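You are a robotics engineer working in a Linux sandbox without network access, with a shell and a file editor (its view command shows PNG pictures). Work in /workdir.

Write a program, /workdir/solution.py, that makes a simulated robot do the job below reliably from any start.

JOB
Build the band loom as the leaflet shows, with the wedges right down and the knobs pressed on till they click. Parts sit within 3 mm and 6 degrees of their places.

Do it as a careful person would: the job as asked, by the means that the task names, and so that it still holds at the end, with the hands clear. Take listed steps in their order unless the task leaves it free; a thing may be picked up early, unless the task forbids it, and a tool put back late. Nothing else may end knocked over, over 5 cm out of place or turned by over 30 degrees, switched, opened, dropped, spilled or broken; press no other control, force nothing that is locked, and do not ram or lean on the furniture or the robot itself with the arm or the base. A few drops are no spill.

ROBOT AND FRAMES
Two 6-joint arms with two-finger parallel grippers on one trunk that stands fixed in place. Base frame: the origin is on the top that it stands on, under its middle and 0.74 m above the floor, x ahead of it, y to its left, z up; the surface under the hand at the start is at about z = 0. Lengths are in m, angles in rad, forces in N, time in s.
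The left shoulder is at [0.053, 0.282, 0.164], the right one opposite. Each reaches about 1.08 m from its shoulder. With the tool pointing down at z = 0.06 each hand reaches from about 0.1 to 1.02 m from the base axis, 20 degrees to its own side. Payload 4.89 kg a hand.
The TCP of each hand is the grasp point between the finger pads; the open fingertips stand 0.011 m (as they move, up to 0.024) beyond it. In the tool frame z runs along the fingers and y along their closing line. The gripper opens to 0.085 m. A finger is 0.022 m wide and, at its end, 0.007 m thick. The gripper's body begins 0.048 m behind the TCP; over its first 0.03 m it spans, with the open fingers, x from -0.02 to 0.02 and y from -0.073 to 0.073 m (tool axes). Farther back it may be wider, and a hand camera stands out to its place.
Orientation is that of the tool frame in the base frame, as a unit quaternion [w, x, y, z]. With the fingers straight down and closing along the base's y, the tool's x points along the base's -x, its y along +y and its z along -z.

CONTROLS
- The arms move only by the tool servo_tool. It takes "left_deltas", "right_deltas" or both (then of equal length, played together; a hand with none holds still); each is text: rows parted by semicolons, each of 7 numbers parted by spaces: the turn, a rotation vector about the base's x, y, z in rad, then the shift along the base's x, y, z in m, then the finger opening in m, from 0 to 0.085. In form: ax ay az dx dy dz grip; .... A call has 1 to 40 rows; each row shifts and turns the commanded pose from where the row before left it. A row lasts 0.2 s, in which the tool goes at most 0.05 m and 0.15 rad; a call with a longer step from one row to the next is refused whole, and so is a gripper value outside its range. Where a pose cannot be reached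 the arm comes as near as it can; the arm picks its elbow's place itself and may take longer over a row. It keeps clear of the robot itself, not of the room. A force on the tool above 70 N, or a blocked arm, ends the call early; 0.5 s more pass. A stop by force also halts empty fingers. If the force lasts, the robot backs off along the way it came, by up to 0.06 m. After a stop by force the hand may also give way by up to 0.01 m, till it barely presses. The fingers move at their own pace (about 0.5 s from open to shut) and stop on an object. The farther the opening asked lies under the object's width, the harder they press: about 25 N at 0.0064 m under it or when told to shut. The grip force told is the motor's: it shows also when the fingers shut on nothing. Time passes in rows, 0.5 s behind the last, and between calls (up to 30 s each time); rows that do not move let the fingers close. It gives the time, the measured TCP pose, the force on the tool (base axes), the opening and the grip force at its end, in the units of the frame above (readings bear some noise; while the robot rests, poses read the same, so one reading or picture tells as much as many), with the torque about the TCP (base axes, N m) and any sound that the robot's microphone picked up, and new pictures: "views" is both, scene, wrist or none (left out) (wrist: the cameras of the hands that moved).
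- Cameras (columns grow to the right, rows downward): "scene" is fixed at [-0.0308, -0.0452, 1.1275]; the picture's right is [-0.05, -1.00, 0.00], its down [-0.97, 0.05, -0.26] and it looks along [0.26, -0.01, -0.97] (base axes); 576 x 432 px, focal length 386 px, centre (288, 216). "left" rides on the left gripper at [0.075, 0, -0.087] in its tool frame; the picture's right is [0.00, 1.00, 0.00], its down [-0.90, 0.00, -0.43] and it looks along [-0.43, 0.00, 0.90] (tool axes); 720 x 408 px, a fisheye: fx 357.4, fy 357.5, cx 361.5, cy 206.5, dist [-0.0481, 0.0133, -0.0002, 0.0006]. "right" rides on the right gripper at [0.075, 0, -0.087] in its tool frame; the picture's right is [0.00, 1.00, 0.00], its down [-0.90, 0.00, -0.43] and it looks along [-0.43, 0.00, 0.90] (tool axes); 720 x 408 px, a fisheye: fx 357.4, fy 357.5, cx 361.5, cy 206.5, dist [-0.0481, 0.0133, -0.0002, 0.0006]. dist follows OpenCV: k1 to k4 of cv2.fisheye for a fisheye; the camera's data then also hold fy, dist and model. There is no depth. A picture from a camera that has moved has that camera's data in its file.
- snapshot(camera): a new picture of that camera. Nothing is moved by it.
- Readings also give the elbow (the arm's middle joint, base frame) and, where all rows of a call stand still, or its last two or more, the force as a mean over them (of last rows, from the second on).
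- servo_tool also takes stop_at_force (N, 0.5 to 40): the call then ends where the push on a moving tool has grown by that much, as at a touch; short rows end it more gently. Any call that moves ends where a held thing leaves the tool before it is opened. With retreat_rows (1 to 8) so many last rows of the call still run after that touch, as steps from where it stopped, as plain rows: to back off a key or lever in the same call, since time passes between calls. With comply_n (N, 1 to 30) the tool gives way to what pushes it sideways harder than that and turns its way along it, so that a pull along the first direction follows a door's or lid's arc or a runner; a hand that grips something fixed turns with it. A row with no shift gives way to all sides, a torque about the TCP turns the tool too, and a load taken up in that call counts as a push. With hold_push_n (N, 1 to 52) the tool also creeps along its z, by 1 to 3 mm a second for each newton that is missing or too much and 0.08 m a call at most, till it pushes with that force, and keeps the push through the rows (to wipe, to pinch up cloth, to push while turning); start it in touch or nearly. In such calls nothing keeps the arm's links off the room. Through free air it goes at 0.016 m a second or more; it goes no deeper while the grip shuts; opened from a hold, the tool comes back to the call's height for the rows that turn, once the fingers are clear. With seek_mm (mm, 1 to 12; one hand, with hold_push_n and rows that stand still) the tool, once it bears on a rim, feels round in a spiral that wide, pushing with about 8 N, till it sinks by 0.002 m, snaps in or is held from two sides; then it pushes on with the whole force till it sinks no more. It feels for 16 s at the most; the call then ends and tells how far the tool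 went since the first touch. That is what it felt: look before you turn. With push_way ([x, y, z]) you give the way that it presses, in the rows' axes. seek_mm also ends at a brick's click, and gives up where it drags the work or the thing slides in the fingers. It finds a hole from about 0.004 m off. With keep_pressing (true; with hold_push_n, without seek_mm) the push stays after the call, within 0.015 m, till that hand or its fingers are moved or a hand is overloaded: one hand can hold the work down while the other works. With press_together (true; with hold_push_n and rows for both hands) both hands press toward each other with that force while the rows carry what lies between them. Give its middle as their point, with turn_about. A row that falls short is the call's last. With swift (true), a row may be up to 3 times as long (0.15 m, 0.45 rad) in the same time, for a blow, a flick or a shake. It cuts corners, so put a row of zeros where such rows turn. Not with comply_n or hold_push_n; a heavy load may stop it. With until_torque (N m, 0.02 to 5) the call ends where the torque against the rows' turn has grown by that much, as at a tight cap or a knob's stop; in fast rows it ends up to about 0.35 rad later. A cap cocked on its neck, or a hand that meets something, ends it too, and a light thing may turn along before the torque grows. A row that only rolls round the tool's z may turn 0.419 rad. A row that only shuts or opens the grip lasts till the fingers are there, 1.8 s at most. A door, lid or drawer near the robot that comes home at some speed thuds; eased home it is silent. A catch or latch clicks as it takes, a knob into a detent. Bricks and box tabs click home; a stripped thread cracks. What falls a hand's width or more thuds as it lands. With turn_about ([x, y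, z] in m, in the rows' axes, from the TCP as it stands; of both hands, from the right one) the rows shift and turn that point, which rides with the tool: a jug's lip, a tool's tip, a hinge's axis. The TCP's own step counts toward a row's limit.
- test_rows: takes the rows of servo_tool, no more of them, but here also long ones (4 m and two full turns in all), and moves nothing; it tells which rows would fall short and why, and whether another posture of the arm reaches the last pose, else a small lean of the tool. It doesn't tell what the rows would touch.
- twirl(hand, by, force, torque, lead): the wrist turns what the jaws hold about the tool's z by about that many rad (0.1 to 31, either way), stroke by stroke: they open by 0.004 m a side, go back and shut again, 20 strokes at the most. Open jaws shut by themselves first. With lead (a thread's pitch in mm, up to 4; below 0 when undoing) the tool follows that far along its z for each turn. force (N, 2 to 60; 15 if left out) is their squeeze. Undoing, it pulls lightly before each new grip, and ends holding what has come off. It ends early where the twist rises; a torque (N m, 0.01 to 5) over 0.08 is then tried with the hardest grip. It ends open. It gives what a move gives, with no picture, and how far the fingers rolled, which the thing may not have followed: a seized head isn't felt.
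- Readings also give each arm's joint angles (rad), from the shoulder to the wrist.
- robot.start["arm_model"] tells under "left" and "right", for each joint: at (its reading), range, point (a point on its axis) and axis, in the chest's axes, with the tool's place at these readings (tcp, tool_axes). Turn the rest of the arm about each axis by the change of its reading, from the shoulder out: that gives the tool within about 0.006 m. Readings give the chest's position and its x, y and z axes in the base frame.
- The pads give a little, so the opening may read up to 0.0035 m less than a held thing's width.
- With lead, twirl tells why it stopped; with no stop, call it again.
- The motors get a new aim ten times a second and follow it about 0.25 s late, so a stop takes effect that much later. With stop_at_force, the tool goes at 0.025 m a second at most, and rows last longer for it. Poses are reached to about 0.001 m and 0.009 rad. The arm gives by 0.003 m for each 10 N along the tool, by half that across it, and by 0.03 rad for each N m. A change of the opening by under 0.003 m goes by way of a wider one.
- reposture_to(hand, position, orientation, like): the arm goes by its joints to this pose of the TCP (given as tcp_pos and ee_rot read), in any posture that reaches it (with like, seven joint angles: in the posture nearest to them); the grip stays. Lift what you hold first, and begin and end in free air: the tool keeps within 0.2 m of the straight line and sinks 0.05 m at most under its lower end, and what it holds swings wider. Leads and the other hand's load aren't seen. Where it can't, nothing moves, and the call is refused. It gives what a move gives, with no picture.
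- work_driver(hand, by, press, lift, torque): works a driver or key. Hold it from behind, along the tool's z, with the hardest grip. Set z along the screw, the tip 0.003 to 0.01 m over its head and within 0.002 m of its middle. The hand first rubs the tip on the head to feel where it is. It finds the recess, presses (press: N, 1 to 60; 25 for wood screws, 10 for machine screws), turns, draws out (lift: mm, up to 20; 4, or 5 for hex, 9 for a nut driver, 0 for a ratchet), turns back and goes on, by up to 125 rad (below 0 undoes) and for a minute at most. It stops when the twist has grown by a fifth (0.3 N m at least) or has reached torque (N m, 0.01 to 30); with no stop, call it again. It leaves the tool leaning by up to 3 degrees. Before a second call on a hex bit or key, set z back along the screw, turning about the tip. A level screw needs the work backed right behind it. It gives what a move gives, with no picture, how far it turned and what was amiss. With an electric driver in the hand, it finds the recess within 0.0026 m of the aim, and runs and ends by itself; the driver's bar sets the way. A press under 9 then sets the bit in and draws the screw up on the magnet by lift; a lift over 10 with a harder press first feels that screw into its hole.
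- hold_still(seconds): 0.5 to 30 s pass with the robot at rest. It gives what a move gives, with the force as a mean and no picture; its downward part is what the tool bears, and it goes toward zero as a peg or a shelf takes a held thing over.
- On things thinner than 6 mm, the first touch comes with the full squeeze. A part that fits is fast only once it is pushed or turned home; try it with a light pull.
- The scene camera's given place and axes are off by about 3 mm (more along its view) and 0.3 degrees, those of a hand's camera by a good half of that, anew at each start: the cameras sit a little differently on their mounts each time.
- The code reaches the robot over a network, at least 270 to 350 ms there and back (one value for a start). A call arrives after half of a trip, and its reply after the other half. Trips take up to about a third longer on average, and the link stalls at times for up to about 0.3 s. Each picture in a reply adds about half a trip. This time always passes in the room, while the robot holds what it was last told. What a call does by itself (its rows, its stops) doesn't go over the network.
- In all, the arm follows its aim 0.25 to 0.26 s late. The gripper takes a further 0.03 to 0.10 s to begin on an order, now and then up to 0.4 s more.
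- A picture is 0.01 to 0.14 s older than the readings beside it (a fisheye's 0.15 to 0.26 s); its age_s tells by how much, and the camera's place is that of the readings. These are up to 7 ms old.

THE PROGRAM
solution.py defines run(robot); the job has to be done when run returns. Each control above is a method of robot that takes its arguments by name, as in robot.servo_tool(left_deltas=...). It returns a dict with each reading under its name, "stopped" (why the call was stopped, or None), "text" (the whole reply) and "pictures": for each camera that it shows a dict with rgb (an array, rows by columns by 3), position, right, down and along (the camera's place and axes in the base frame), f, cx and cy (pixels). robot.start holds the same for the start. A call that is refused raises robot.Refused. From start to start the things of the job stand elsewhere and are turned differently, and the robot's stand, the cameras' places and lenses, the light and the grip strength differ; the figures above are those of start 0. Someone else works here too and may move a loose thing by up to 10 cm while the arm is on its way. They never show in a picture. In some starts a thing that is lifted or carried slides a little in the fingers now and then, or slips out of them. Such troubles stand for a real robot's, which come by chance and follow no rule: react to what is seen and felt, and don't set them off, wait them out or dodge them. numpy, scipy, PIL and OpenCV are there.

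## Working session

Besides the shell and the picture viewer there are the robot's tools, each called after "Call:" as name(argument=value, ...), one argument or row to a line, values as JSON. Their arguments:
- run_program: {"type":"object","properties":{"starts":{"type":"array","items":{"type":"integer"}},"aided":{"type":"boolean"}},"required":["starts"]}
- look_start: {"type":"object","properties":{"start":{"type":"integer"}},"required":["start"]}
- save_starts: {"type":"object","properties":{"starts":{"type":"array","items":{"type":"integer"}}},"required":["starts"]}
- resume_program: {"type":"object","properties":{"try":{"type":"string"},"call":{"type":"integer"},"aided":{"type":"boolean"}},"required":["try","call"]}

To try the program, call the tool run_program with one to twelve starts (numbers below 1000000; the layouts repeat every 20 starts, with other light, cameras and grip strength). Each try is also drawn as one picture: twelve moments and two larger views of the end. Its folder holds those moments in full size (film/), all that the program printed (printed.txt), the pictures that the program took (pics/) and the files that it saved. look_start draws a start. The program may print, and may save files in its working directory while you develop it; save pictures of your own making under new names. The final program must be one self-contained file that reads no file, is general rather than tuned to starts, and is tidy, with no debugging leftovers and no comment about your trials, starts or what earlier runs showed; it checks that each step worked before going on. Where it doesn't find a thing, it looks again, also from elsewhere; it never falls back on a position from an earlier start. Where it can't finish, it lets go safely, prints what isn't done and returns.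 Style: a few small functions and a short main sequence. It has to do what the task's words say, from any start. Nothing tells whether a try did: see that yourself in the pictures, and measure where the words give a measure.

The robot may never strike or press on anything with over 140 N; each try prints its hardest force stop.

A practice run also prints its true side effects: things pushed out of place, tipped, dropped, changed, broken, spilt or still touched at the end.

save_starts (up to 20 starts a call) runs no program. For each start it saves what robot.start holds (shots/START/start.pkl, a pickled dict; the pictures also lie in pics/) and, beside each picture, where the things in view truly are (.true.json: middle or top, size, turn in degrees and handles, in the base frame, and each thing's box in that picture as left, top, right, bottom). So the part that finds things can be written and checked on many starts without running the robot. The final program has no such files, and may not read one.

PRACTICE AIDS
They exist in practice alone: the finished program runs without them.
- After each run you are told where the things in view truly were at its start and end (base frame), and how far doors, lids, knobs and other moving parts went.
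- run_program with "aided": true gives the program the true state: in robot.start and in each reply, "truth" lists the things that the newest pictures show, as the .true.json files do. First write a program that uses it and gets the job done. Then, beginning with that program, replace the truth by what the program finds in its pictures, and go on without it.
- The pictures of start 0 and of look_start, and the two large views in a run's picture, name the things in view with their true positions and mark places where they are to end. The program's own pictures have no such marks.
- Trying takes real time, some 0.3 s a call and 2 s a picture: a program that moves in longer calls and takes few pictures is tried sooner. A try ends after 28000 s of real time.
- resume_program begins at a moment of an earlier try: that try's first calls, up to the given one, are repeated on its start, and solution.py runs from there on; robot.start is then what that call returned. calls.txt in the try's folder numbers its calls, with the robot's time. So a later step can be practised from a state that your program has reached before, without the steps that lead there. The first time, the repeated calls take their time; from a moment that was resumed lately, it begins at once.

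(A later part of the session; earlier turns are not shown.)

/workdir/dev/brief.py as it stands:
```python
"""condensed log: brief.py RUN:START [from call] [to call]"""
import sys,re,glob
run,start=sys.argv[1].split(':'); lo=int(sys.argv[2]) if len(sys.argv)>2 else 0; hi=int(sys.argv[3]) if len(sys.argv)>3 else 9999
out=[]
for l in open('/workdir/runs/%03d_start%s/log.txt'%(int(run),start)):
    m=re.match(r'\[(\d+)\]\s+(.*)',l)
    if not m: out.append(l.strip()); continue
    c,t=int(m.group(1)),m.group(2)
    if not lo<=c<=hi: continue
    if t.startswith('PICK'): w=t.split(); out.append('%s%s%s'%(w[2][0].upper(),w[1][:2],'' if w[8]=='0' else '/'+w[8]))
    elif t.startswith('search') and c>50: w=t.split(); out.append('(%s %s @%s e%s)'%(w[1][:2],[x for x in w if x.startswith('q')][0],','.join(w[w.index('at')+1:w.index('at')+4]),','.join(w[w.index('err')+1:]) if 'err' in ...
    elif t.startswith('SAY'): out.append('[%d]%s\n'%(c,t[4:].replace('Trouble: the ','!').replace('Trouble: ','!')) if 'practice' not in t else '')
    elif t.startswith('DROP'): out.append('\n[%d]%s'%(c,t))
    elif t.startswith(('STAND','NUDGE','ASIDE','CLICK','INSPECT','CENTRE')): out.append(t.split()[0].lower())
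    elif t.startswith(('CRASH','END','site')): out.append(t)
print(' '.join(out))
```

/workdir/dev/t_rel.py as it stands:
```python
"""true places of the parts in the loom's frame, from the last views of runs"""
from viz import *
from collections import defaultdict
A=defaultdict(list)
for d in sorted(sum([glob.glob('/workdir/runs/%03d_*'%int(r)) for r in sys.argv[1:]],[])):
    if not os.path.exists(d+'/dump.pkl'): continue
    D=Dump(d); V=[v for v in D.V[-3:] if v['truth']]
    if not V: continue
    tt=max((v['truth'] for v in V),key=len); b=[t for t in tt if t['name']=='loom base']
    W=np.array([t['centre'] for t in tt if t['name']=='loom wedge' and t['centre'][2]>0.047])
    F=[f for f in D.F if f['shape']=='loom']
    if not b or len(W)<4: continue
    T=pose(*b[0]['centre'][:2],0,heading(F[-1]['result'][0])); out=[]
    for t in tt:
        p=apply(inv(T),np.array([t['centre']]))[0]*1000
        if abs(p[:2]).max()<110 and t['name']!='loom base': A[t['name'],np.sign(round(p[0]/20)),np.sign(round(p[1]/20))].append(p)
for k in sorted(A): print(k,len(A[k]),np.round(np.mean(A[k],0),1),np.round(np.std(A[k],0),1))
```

```bash
cd /workdir; ls; ls runs | tail -15; wc -l src/*.py loom.py; python dev/t_rel.py 31
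```

```text
__pycache__
a.png
b.png
b0.png
b1.png
b2.png
dev
layouts.py
log.txt
loom.py
m0.png
m1.png
o1.txt
o2.txt
pics
runs
shots
solution.py
src
start0
030_start145
030_start146
030_start147
030_start149
030_start151
030_start156
031_start145
031_start153
031_start157
031_start160
031_start162
031_start163
031_start168
031_start169
031_start174
   116 src/a_geometry.py
   148 src/b_shapes.py
    97 src/c_view.py
   116 src/d_fit.py
   147 src/e_search.py
   194 src/f_reach.py
   201 src/g_plan.py
   104 src/h_arm.py
   238 src/i_bench.py
   445 src/j_job.py
  1806 loom.py
  3612 total
('beam knob', np.int64(1), np.int64(-1)) 9 [ 92.7 -91.2  52. ] [1.  0.5 0. ]
('beam knob', np.int64(1), np.int64(1)) 9 [92.7 92.4 52. ] [0.5 0.8 0. ]
('heddle', np.int64(0), np.int64(0)) 9 [-0.   0.1 82. ] [1.1 0.6 0. ]
('loom beam', np.int64(0), np.int64(-1)) 9 [  7.7 -91.7  52. ] [1.  0.4 0. ]
('loom beam', np.int64(0), np.int64(1)) 9 [ 7.6 92.3 52. ] [0.6 0.4 0. ]
('loom side', np.int64(-1), np.int64(0)) 9 [-73.1  -0.   33. ] [0.4 0.5 0. ]
('loom side', np.int64(1), np.int64(0)) 9 [72.8  0.2 33. ] [0.4 0.2 0. ]
('loom wedge', np.int64(-1), np.int64(-1)) 9 [-84.4 -33.7  49. ] [0.5 0.6 0. ]
('loom wedge', np.int64(-1), np.int64(1)) 9 [-84.4  34.   49. ] [0.4 0.6 0. ]
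('loom wedge', np.int64(1), np.int64(-1)) 9 [ 84.2 -33.9  49. ] [0.5 0.4 0. ]
('loom wedge', np.int64(1), np.int64(1)) 9 [84.4 33.8 49. ] [0.4 0.5 0. ]
('stick shuttle', np.int64(0), np.int64(-1)) 9 [  0.3 -61.9  61. ] [1.2 0.6 0. ]
```

```bash
cd /workdir; python dev/brief.py 31:169 | cut -c1-200 | head -150
```

```text
site -3 23 20 Lba Lsi [119]!side does not go in.
 (si q0.59 @359,93,0 e-0,1,0) site 2 40 1 aside Rsi Rba aside Rkn/45 Lsi Rsi Lwe [198]!wedge slipped out of the hand.
 (we q0.48 @218,183,6 e12,31,-0) aside nudge [210]!wedge is not where it was.
 (we q0.69 @283,85,2 e-0,1,0) aside stand Lwe/8 Lwe/42 Lwe Lwe [270]!wedge slipped out of the hand.
 (we q0.52 @247,29,2 e-0,1,0) aside stand Rwe/48 Rwe/42 Lwe/19 Rbe/20 Lbe/20 Rkn click Rkn/45 click Lhe [435]!heddle does not sit in its place.
 (he q0.41 @250,-71,53 e-0,-10,-2) Rhe/10 [446]!heddle is not where it was.
 (he q0.23 @209,133,22 e-28,178,-42) (he q0.48 @251,-60,54 e0,1,-0) Rhe/9 Rsh inspect centre Lkn centre Rsh centre Rhe inspect [529]The loom is built.
 END t=1709 cpu=521
```

```bash
cd /workdir; cat src/j_job.py
```

```text
# ---------------------------------------------------------------- handling a part

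WIGGLES = np.array([0, 2.2, -2.2]) * MM
MEETINGS = {hand: pose(0.33, 0, 0.17, roll=45 * DEG * side) for hand, side in HANDS.items()}  # where it passes a part on


def attend(bench, thing):
    """Makes the thing the one in work. The hands don't go for what has not been seen."""
    bench.focus = thing
    if not thing.seen:
        raise Trouble(f'the {NAMES[thing.shape]} is not to be seen')


def approach(bench, thing, way, freedom=None):
    """Brings the arm before its grasp of the thing, looks whether that is there, and aims anew."""
    arm, grasp = bench.arm, bench.arm.grasp
    arm.opening = grasp.opening
    bench.travel(pose(*-HOVER * way) @ thing.pose @ grasp.tool)
    if not bench.refit(thing, [arm.view()], freedom=freedom):
        raise Trouble(f'the {NAMES[thing.shape]} is not where it was')
    arm.follow([pose(*-0.8 * HOVER * way) @ thing.pose @ grasp.tool])


def take(bench, thing, way, freedom=None):
    """Goes to the thing along the way and grips it with the arm's grasp."""
    arm, name = bench.arm, NAMES[thing.shape]
    bench.failures.append(thing.pose @ arm.grasp.tool)  # till it has worked
    approach(bench, thing, way, freedom)
    if arm.push(0.8 * HOVER * way, 5 * MM) > 4.5 * MM:
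        raise Trouble(f'the fingers met something on their way to the {name}')
    arm.grip(0)
    if abs(arm.width - arm.grasp.width + 1 * MM) > 4 * MM:
        raise Trouble(f'the grip missed the {name}')
    bench.failures.pop()
    arm.hold(thing)


def pick(bench, thing, plan):
    """Takes the thing from above as planned."""
    attend(bench, thing)
    if not np.isfinite(plan.cost):
        raise Trouble(f'there is no way to move the {NAMES[thing.shape]}')
    thing.pose = thing.pose @ plan.source_turn
    bench.use(plan.hand).grasp = plan.grasp
    take(bench, thing, -way_out(thing.pose @ plan.grasp.tool))
    if thing in bench.loose():
        draw_out(bench)


def draw_out(bench):
    """Draws the held part back out of a place that it is partly in, or from under what hangs over it."""
    arm, thing, base = bench.arm, bench.arm.held, bench.base.pose
    for place in bench.free_places():
        back = (place.entry - inv(base) @ thing.pose)[:3, 3]
        if place.shape is thing.shape and 0 < -back @ place.way < 0.05 and norm(np.cross(back, place.way)) < 6 * MM:
            return arm.follow([pose(*base[:3, :3] @ place.way * (back @ place.way)) @ arm.tool], 0.005)
    points, terrain = apply(thing.pose, thing.shape.edges[:, :3]), Terrain(0, bench.solids(thing))
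    points[:, 2] = points[:, 2].max()
    shifts = lattice((-0.04, -0.04, 0), (0.04, 0.04, 0), 5 * MM)
    covered = terrain.lifts(points + shifts[:, None])[:, :2] > 8 * MM
    if terrain.lifts(points)[0] > 8 * MM:
        arm.push(shifts[np.argmin(covered.sum(1) + norm(shifts, axis=1))], 3 * MM)


def short_of(arm, home, way, force, overshoot=3 * MM):
    """Pushes the held part along the way till it meets the force; gives the distance by which it is short of home."""
    depth = (home - arm.held.pose)[:3, 3] @ way + overshoot
    return arm.push(way * depth, 2 * MM, force) - overshoot


def sinks_home(arm, home, shifts):
    """Lowers the held part, wiggled by the shifts while it stops short, and allows for a slide in the fingers."""
    short = short_of(arm, home, -UP, 5)
    for shift in shifts:
        if short > 5.5 * MM:
            arm.wiggle(shift)
            short = short_of(arm, home, -UP, 9)
    return short < 11 * MM


def set_down(bench, T, shifts=()):
    """Carries the held thing to T, lowers it till it touches and lets go."""
    arm, thing = bench.arm, bench.arm.held
    bench.travel(raised(T @ inv(arm.offset), 28 * MM))
    if not sinks_home(arm, T, shifts):
        raise Trouble(f'the {NAMES[thing.shape]} met something on its way down')
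    arm.release()
    thing.pose = T


def spot_for(bench, thing, choices, first):
    """A free spot outside the building's room, from where the thing can go on to its place."""
    shape, terrain = thing.shape, bench.terrain(thing)
    reserved = [(BASE, T) for T in drag_path(bench.base.pose, [bench.site])[0]] + [(SITE, bench.site)]
    onward = [costs_into(place, bench.site[None], terrain)[0] for place in bench.free_places() if place.shape is shape]
    return free_spot(shape, choices, first, np.min(onward, 0), thing.pose[:3, 3], bench.terrain(thing, also=reserved))


def lay_down(bench):
    """Sets what the hand holds down on a free spot."""
    arm, thing = bench.arm, bench.arm.held
    spot = spot_for(bench, thing, [arm.grasp], [[0 if hand == arm.hand else np.inf] for hand in HANDS])
    plan = plan_move(thing.shape, spot, [spot], bench.terrain(thing), [arm.grasp], [arm.hand])
    set_down(bench, spot @ plan.target_turn)


def stand_up(bench, thing, plan, meeting):
    """Picks a toppled part up by an end, passes it to the other hand, and sets it down the right way."""
    pick(bench, thing, plan)
    giver, taker = bench.arm, bench.arms[OTHER[plan.hand]]
    bench.travel(meeting @ plan.target_turn @ inv(giver.offset))
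    choices = GRASPS[WEDGE][-4:] if thing.shape is WEDGE else GRASPS[thing.shape][:2]
    second = plan_move(thing.shape, thing.pose, [thing.pose], bench.terrain(thing), choices, [taker.hand])
    bench.arm, taker.grasp, thing.pose = taker, second.grasp, thing.pose @ second.source_turn
    try:
        take(bench, thing, -thing.pose[:3, 2], ([1, 1, 3], [2, 2, 1]))
    finally:
        leaving = giver if taker.held else taker
        bench.arm = leaving
        leaving.release(-1.6 * leaving.tool[:3, 2])
        bench.use(OTHER[leaving.hand])
    taker.source = None
    lay_down(bench)


def nudge(bench, thing):
    """Presses on the thing with shut fingers and slides it to where they have room to grip it."""
    shape, terrain = thing.shape, bench.terrain(thing)
    slide = best_slide(shape, thing.pose, terrain)
    tops = apply(thing.pose, shape.core[shape.colour][:12])
    tops[:, 2] = heights_of([(shape, thing.pose)])[tuple(cells_of(tops).T)]
    plan, top = min(((plan_move(BASE, pose(*top), [slide @ pose(*top)], terrain, PRESSES), top) for top in tops),
                    key=lambda option: option[0].cost + 30 * norm(option[1] - tops.mean(0)))
    if not np.isfinite(plan.cost):
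        raise Trouble(f'there is no way to move the {NAMES[shape]}')
    arm = bench.use(plan.hand)
    arm.grasp = plan.grasp._replace(tool=inv(thing.pose) @ pose(*top) @ plan.grasp.tool)
    approach(bench, thing, -UP)
    if arm.push(-(0.8 * HOVER + 8 * MM) * UP, 2 * MM, 3) > 16 * MM:
        raise Trouble(f'the fingers met something on their way to the {NAMES[shape]}')
    arm.send(arm.twists([slide @ arm.aim], 4 * MM), hold_push_n=3, push_way=[0, 0, -1])
    arm.release()
    thing.pose, thing.seen = slide @ thing.pose, False
    bench.look_again(thing, thing.pose)


def put_aside(bench, thing):
    """Moves the thing to a free spot where it can be taken well."""
    attend(bench, thing)
    shape, terrain, thing.moves = thing.shape, bench.terrain(thing), thing.moves + 1
    if thing.moves > 8:
        raise Trouble(f'no good spot was found for the {NAMES[shape]}')
    for choices, limit in (GRASPS[shape], 8), (GRASPS[shape] + SPARES[shape], np.inf):
        first = costs_at(shape, choices, thing.pose[None], terrain)[0]
        if first.min() < limit:
            spot = spot_for(bench, thing, choices, first)
            plan = plan_move(shape, thing.pose, [spot], terrain, choices)
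            pick(bench, thing, plan)
            return set_down(bench, spot @ plan.target_turn)
    plans = [plan_move(shape, thing.pose, [MEETINGS[hand]], terrain, TOPPLED[shape], [hand])
             for hand in HANDS if shape in TOPPLED]
    for plan in sorted(plans, key=lambda plan: plan.cost):
        if np.isfinite(plan.cost):
            return stand_up(bench, thing, plan, MEETINGS[plan.hand])
    nudge(bench, thing)


def in_the_way(bench, shape, places):
    """The loose parts that stand where the shape would at one of the places."""
    return [thing for thing in bench.loose() if overlaps(thing.shape, thing.pose, shape, np.array(places)).any()]


def drag(bench, path):
    """Drags the base along as much of the path as one grasp allows."""
    base, terrain = bench.base, bench.terrain(bench.base)
    plan = plan_move(BASE, base.pose, path, terrain)
    if not np.isfinite(plan.cost) and len(path) > 2:
        return drag(bench, path[:-1])
    pick(bench, base, plan)
    bench.arm.follow(list(path @ plan.grasp.tool), 0.008)
    bench.arm.release()
    base.pose = path[-1]
    if not bench.refit(base, [bench.arm.view()]):
        raise Trouble('the base did not follow the hand')


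def make_room(bench):
    """Drags the base to where the loom can be built, if it isn't there, and clears its way first."""
    base, loose = bench.base, bench.all(SIDE) + bench.all(KNOB)
    bench.site = choose_site(base.pose, [(thing.shape, thing.pose) for thing in loose], bench.solids(),
                             bench.terrain(base, *loose))
    for _ in range(3):
        shift, angle = deviation(BASE, base.pose, bench.site)
        if norm(shift) > 8 * MM or angle > 4 * DEG:
            path = drag_path(base.pose, [bench.site])[0]
            for thing in in_the_way(bench, BASE, path):
                put_aside(bench, thing)
            drag(bench, path)
    bench.has_room = True


# ---------------------------------------------------------------- putting a part in its place

PROBES = np.array([(0, 0), (0, 0), (1, 0), (-1, 0), (0, 1), (0, -1), (2, 0), (-2, 0), (0, 2), (0, -2)]) * MM


def look_in_hand(bench, view):
    """Measures how the held thing sits between the fingers."""
    arm, thing = bench.arm, bench.arm.held
    freedom = freedom_of([0.5, 2, 0.5], [1.5, 0.4, 2.5], arm.tool, thing.pose[:3, 3] - arm.tool[:3, 3])
    found = fit(thing.shape, thing.pose, [view], bench.solids(thing), freedom)
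    if found.quality > FAIR_FIT:
        thing.pose, arm.offset = found.pose, inv(arm.tool) @ found.pose


def loom_frame(bench, place, view):
    """Where the base is according to the parts that carry the place, as the view shows them."""
    if not bench.refit(bench.base, [view]):
        raise Trouble('the loom is not where it was')
    if place.shape in (SIDE, WEDGE):
        return bench.base.pose
    y, notches = place.home[1, 3], []
    for side in sorted(bench.all(SIDE), key=lambda side: side.place.home[0, 3]):
        found = fit(SIDE, side.pose, [view], bench.solids(side), freedom_of([0, 0, 0.2], [0.6, 0.4, 0], side.pose))
        notches.append(apply(found.pose if found.quality > GOOD_FIT else side.pose, np.array([[y, 0, 0]]))[0])
    a, b = notches
    return pose(*(a + b)[:2] / 2, 0, np.arctan2(*(b - a)[1::-1])) @ pose(y=-y)


def stand_on_table(bench):
    """Lowers the held side till its foot lies flat on the table, and sees how it sits in the hand. Gives the view."""
    arm, side = bench.arm, bench.arm.held
    if arm.push(-14 * MM * UP, 2 * MM) < 1.5 * MM:
        raise Trouble('the side did not meet the table')
    view, T = arm.view(), pose(*side.pose[:2, 3], 0, heading(side.pose))
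    starts, freedom = [T @ pose(x * MM) for x in (0, 4, -4, 8, -8)], freedom_of([0, 0, 0.3], [2, 0.4, 0], T)
    found = best_fit(SIDE, starts, [view], bench.solids(side), freedom, SURE_FIT)
    side.pose = found.pose if found.quality > FAIR_FIT else T
    arm.offset = arm.first_offset = inv(arm.tool) @ side.pose
    return view


def catches(bench, place, way):
    """Starts the held part on its tenons or stub. A miss meets no force, for the loom is light, but shifts it."""
    before = bench.base.pose @ place.home
    bench.arm.push(way * place.lead, 2 * MM)
    seen = bench.refit(bench.base, [bench.arm.view()])
    return seen and (bench.base.pose @ place.home - before)[:3, 3] @ way < place.lead / 3.5


def slides_home(bench, place, way):
    """Slides the held part on to its tenons or stub, harder if it sticks at the very end."""
    if not catches(bench, place, way):
        return False
    short = short_of(bench.arm, bench.base.pose @ place.home, way, 5, place.overshoot)
    if 1 * MM < short < 9 * MM:
        short = short_of(bench.arm, bench.base.pose @ place.home, way, 8, place.overshoot)
    return short < 2 * MM


def goes_in(bench, frame, place, turn, probe):
    """Sets the held part in from the place's entry, off its middle by the probe; tells whether it went home."""
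    arm, way = bench.arm, frame[:3, :3] @ place.way
    entry = pose(*probe[0] * frame[:3, 1] + probe[1] * np.cross(way, frame[:3, 1])) @ frame @ place.entry @ turn
    arm.bring(entry)
    if slides_home(bench, place, way) if place.lead else sinks_home(arm, frame @ place.home, WIGGLES):
        return True
    arm.bring(entry)
    return False


def insert(bench, place, turn):
    """Sets the held part in; if it doesn't go at once, looks anew and feels round."""
    arm = bench.arm
    for tries, probe in enumerate(PROBES if place.lead else PROBES[:3]):
        view = stand_on_table(bench) if place.shape is SIDE else arm.view()
        arm.offset, arm.held.pose = arm.first_offset, arm.tool @ arm.first_offset
        if place.shape is KNOB or tries % 2 and not place.lead:
            look_in_hand(bench, view)
        if goes_in(bench, loom_frame(bench, place, view), place, turn, probe):
            return
    raise Trouble(f'the {NAMES[place.shape]} does not go in')


def sits(bench, thing, place, views):
    """Whether the views show the thing in the place, not stuck on its way; one view alone tells less exactly."""
    alone = len(views) == 1
    thing.place, thing.pose = None, bench.base.pose @ place.home
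    freedom = [0.7 if alone else 2] * 3, (2, 2, 1 if alone else 2)
    seen = bench.refit(thing, views, freedom=freedom, starts=bench.base.pose @ place.stages)
    return seen and bench.seat(thing, place, alone * 1)


def choose_move(bench, places):
    """The best loose part for one of the places, that place, the plan, and what must be moved first."""
    shape, base, options = places[0].shape, bench.base.pose, []
    for thing, place in itertools.product([thing for thing in bench.loose() if thing.shape is shape], places):
        targets = [base @ place.hover, base @ place.home]
        blockers = [other for other in in_the_way(bench, shape, targets) if other is not thing and shape is SIDE]
        plan = plan_move(shape, thing.pose, targets, bench.terrain(thing, *blockers))
        cost = (min(plan.cost, 50) + 10 * len(blockers) + 10 * norm((thing.pose - targets[0])[:3, 3])
                + (plan.hand != bench.arm.hand) + 200 * (not thing.seen) - 100 * (thing is bench.focus))
        options.append((cost, thing, place, plan, blockers))
    _, thing, place, plan, blockers = min(options, key=lambda option: option[0])
    if shape is SIDE:
        blockers += [other for other in in_the_way(bench, SITE, [base]) if other.shape is KNOB and other.moves < 2]
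    return thing, place, plan, blockers + [thing] * int(plan.cost > 12 + 10 * thing.moves)


def mount(bench, places):
    """Puts a loose part in one of the places, or first moves one from where it hinders or is hard to take."""
    bench.site = bench.base.pose
    thing, place, plan, to_move = choose_move(bench, places)
    if to_move:
        return put_aside(bench, to_move[0])
    pick(bench, thing, plan)
    thing.clicked = False
    bench.travel(bench.base.pose @ place.hover @ plan.target_turn @ inv(bench.arm.offset))
    insert(bench, place, plan.target_turn)
    bench.arm.release()
    view = bench.arm.view()
    if not (bench.refit(bench.base, [view]) and sits(bench, thing, place, [view])):
        raise Trouble(f'the {NAMES[thing.shape]} does not sit in its place')


def click_knob(bench, knob):
    """Pinches the knob against the side till it clicks."""
    bench.focus, pinches = knob, PINCHES[np.sign(knob.place.home[1, 3])]
    costs = grasp_costs(pinches, TURNS[BASE], bench.base.pose[None], bench.terrain(knob, *bench.all(BEAM)))
    costs = costs[0, :, :, 0] + [[hand != bench.arm.hand] for hand in HANDS]
    if not np.isfinite(costs.min()):
        raise Trouble('there is no way to pinch the knob')
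    h, g = np.unravel_index(costs.argmin(), costs.shape)
    arm = bench.use(list(HANDS)[h])
    arm.grasp, arm.opening = pinches[g], pinches[g].opening
    bench.travel(raised(bench.base.pose @ arm.grasp.tool, HOVER))
    if arm.push(-HOVER * UP, 5 * MM) > 4.5 * MM:
        raise Trouble('the fingers met something on their way to the knob')
    heard = any('snap' in reply['text'] for reply in (arm.grip(0), arm.send(STILL * 3)))
    knob.clicked = heard or abs(arm.width - arm.grasp.width) < 1 * MM
    arm.release()
    bench.refit(bench.base, [arm.view()])
    if not knob.clicked:
        knob.place = None
        raise Trouble('the knob did not click')


# ---------------------------------------------------------------- the job

MAX_TROUBLES = 16


def inspect(bench):
    """Looks at the loom from three sides; a part that doesn't sit counts as loose again."""
    views = bench.look_around(bench.base.pose[:3, 3], 0.3, 3)
    if not (views and bench.refit(bench.base, views)):
        raise Trouble('the loom is not where it was')
    for thing in bench.mounted():
        if not sits(bench, thing, thing.place, views):
            bench.focus = thing
            raise Trouble(f'the {NAMES[thing.shape]} does not sit in its place')


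def centre(bench, thing):
    """Slides a mounted part along the loom to the middle of its play, if there is room; a knob takes its beam along."""
    plan = plan_move(thing.shape, thing.pose, [thing.pose], bench.terrain(thing), HANDLES[thing.shape])
    if np.isfinite(plan.cost):
        pick(bench, thing, plan)
        bench.arm.follow([pose(*-thing.shift * bench.base.pose[:3, 0]) @ bench.arm.tool])
        bench.arm.release()


def true_up(bench):
    """Inspects the loom and centres the parts that have play, till all sit right."""
    for limit in (1.4 * MM, 2 * MM, 2.8 * MM):
        inspect(bench)
        askew = [thing for thing in bench.mounted() if thing.shape in HANDLES and abs(thing.shift) > limit]
        if not askew:
            return
        for thing in askew:
            centre(bench, thing)
    raise Trouble('a part does not stay in the middle of its place')


def free_hand(bench):
    """Puts what the hand holds back where it came from or, if that failed before, on a free spot."""
    arm = bench.arm
    if arm.held in bench.loose():
        draw_out(bench)
        source, arm.source, arm.offset = arm.source, None, arm.first_offset
        lay_down(bench) if source is None else set_down(bench, source, WIGGLES)
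    elif arm.grasp:
        arm.release()


def take_stock(bench):
    """Finds out where things are after a trouble."""
    free_hand(bench)
    thing = bench.focus
    thing.seen = bool(thing.place)
    bench.look_again(thing, thing.pose)
    if not thing.seen and thing.guess is not None:
        bench.look_again(thing, thing.guess)
    if not (thing.seen and bench.base.seen):
        bench.locate(Volume(sum(bench.survey(0.03).values(), [])), [bench.base] + bench.loose())
    for thing, place in itertools.product(bench.loose(), bench.free_places()):
        if thing.seen and thing.shape is place.shape:
            bench.seat(thing, place)
    bench.has_room = bool(bench.mounted())


def build(bench):
    """Does what is left of the leaflet's steps, in their order."""
    if not bench.has_room:
        make_room(bench)
    while True:
        for knob in bench.all(KNOB):
            if knob.place and not knob.clicked:
                click_knob(bench, knob)
        free = bench.free_places()
        if not free:
            return true_up(bench)
        mount(bench, [place for place in free if place.shape is free[0].shape])


def attempt(bench, *steps):
    """Takes the steps; tells whether all of them worked."""
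    try:
        for step in steps:
            step(bench)
    except (Trouble, bench.robot.Refused) as trouble:
        print(f'Trouble: {trouble}.')
        return False
    return True


def run(robot):
    bench = Bench(robot)
    done = any(attempt(bench, take_stock if bench.explored else Bench.explore, build) for _ in range(MAX_TROUBLES))
    if not attempt(bench, free_hand):
        attempt(bench, lambda bench: bench.arm.release())
    attempt(bench, Bench.park)
    missing = [f'{NAMES[place.shape]} not in place' for place in bench.free_places()]
    missing += ['knob not clicked' for knob in bench.all(KNOB) if knob.place and not knob.clicked]
    print('The loom is built.' if done else f'Not done: {", ".join(missing) or "the last check"}.')
```

```bash
cd /workdir; for s in 145 160 162 157 163 168 174 153; do echo "== $s"; python dev/brief.py 31:$s | cut -c1-260; done; cat dev/t_rel.py
```

```text
== 145
site 78 4 7 Rba Rsi Rsi Lwe Lwe Lwe Lwe Lbe Rbe/20 Lkn/45 click Rkn/45 click Lhe Rsh [235]!shuttle does not sit in its place.
 (sh q0.50 @287,-107,58 e0,-2,0) Rsh/7 [262]!shuttle does not sit in its place.
 (sh q0.50 @287,-109,58 e1,-2,0) Rsh/7 inspect centre Lkn inspect [307]The loom is built.
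 END t=980 cpu=227
== 160
site -12 36 0 Rba [45]!base is not where it was.
 (lo q0.63 @217,-36,0 e0,1,0) site 29 19 0 Lba Lsi Rsi Lwe Lwe Lwe Lwe Rbe/20 Rbe/20 Rkn/45 click aside Rkn/45 Rkn [213]!knob slipped out of the hand.
 (kn q0.61 @163,-196,21 e1,1,1) Rkn/20 click Lhe aside Rsh/20 Rsh inspect centre Rkn inspect [307]The loom is built.
 END t=952 cpu=258
== 162
site 17 26 -2 Lba [45]!base is not where it was.
 (lo q0.66 @339,-27,-0 e-1,-1,0) site 0 0 0 aside Rkn/45 aside Lkn/44 Lsi [90]!side does not sit in its place.
 (si q0.74 @405,-17,0 e-1,-0,0) site 0 0 0 Rsi Rsi Lwe Lwe Lwe Lwe Rbe Rbe Rkn click Lkn click Lhe Rsh inspect centre Rkn centre Lsh inspect centre Lkn inspect [322]The loom is built.
 END t=1015 cpu=336
== 157
site 0 0 0 aside Rkn/45 [47]!grip missed the knob.
 (kn q0.63 @410,-82,8 e2,-0,0) site 0 0 0 aside Rkn/44 Lsi Lsi Lwe Lwe Lwe Lwe/19 Lbe Lbe Rkn click Lkn/45 click Lhe aside Lsh/20 Rsh inspect centre Rkn centre Rkn centre Lsh inspect [301]The loom is built.
 END t=904 cpu=254
== 163
site 40 -39 -7 Rba aside Lkn/45 Rsi Lsi Lwe Lwe Lwe Lwe Rbe Rbe Lkn click aside Lkn/45 Lkn click Lhe Rsh inspect centre Lkn centre Lkn inspect [277]The loom is built.
 END t=837 cpu=221
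== 168
site 20 36 24 aside Rkn/45 Rba aside Lkn/44 Rsi/20 Rsi/20 Rwe Rwe Rwe Rwe Rbe/20 Rbe/20 Rkn click aside Lkn Rkn/45 click Rhe Rsh inspect centre Rkn centre Rsh inspect [290]The loom is built.
 END t=854 cpu=212
== 174
site 76 66 -107 aside Rkn aside Rsi Rba aside Rkn Rsi Rsi Rwe Rwe Rwe [132]!wedge slipped out of the hand.
 (we q0.59 @156,-166,8 e0,1,-0) aside Rwe/42 Rwe/42 Rwe Rbe/20 aside Rbe/20 Rbe/20 Rkn/44 click Rkn/45 [239]!right arm fell short.
 [241]!right arm fell short.
 (kn q0.54 @447,-739,19 e0,2,-1) Rkn click Rhe Rsh inspect centre Rkn centre Rkn centre Rsh inspect [341]The loom is built.
 END t=996 cpu=217
== 153
site 74 65 -13 Rba aside Rkn/45 Rsi Lsi Lwe Lwe Lwe Lwe Rbe/20 Rbe/20 Rkn click aside Lkn/45 [193]!fingers met something on their way to the knob.
 (kn q0.53 @440,64,8 e-0,0,0) aside Rkn/44 Rkn click Lhe aside Rsh/39 Rsh inspect centre Rkn centre Lkn inspect [303]The loom is built.
 END t=895 cpu=249
"""true places of the parts in the loom's frame, from the last views of runs"""
from viz import *
from collections import defaultdict
A=defaultdict(list)
for d in sorted(sum([glob.glob('/workdir/runs/%03d_*'%int(r)) for r in sys.argv[1:]],[])):
    if not os.path.exists(d+'/dump.pkl'): continue
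    D=Dump(d); V=[v for v in D.V[-3:] if v['truth']]
    if not V: continue
    tt=max((v['truth'] for v in V),key=len); b=[t for t in tt if t['name']=='loom base']
    W=np.array([t['centre'] for t in tt if t['name']=='loom wedge' and t['centre'][2]>0.047])
    F=[f for f in D.F if f['shape']=='loom']
    if not b or len(W)<4: continue
    T=pose(*b[0]['centre'][:2],0,heading(F[-1]['result'][0])); out=[]
    for t in tt:
        p=apply(inv(T),np.array([t['centre']]))[0]*1000
        if abs(p[:2]).max()<110 and t['name']!='loom base': A[t['name'],np.sign(round(p[0]/20)),np.sign(round(p[1]/20))].append(p)
for k in sorted(A): print(k,len(A[k]),np.round(np.mean(A[k],0),1),np.round(np.std(A[k],0),1))
```

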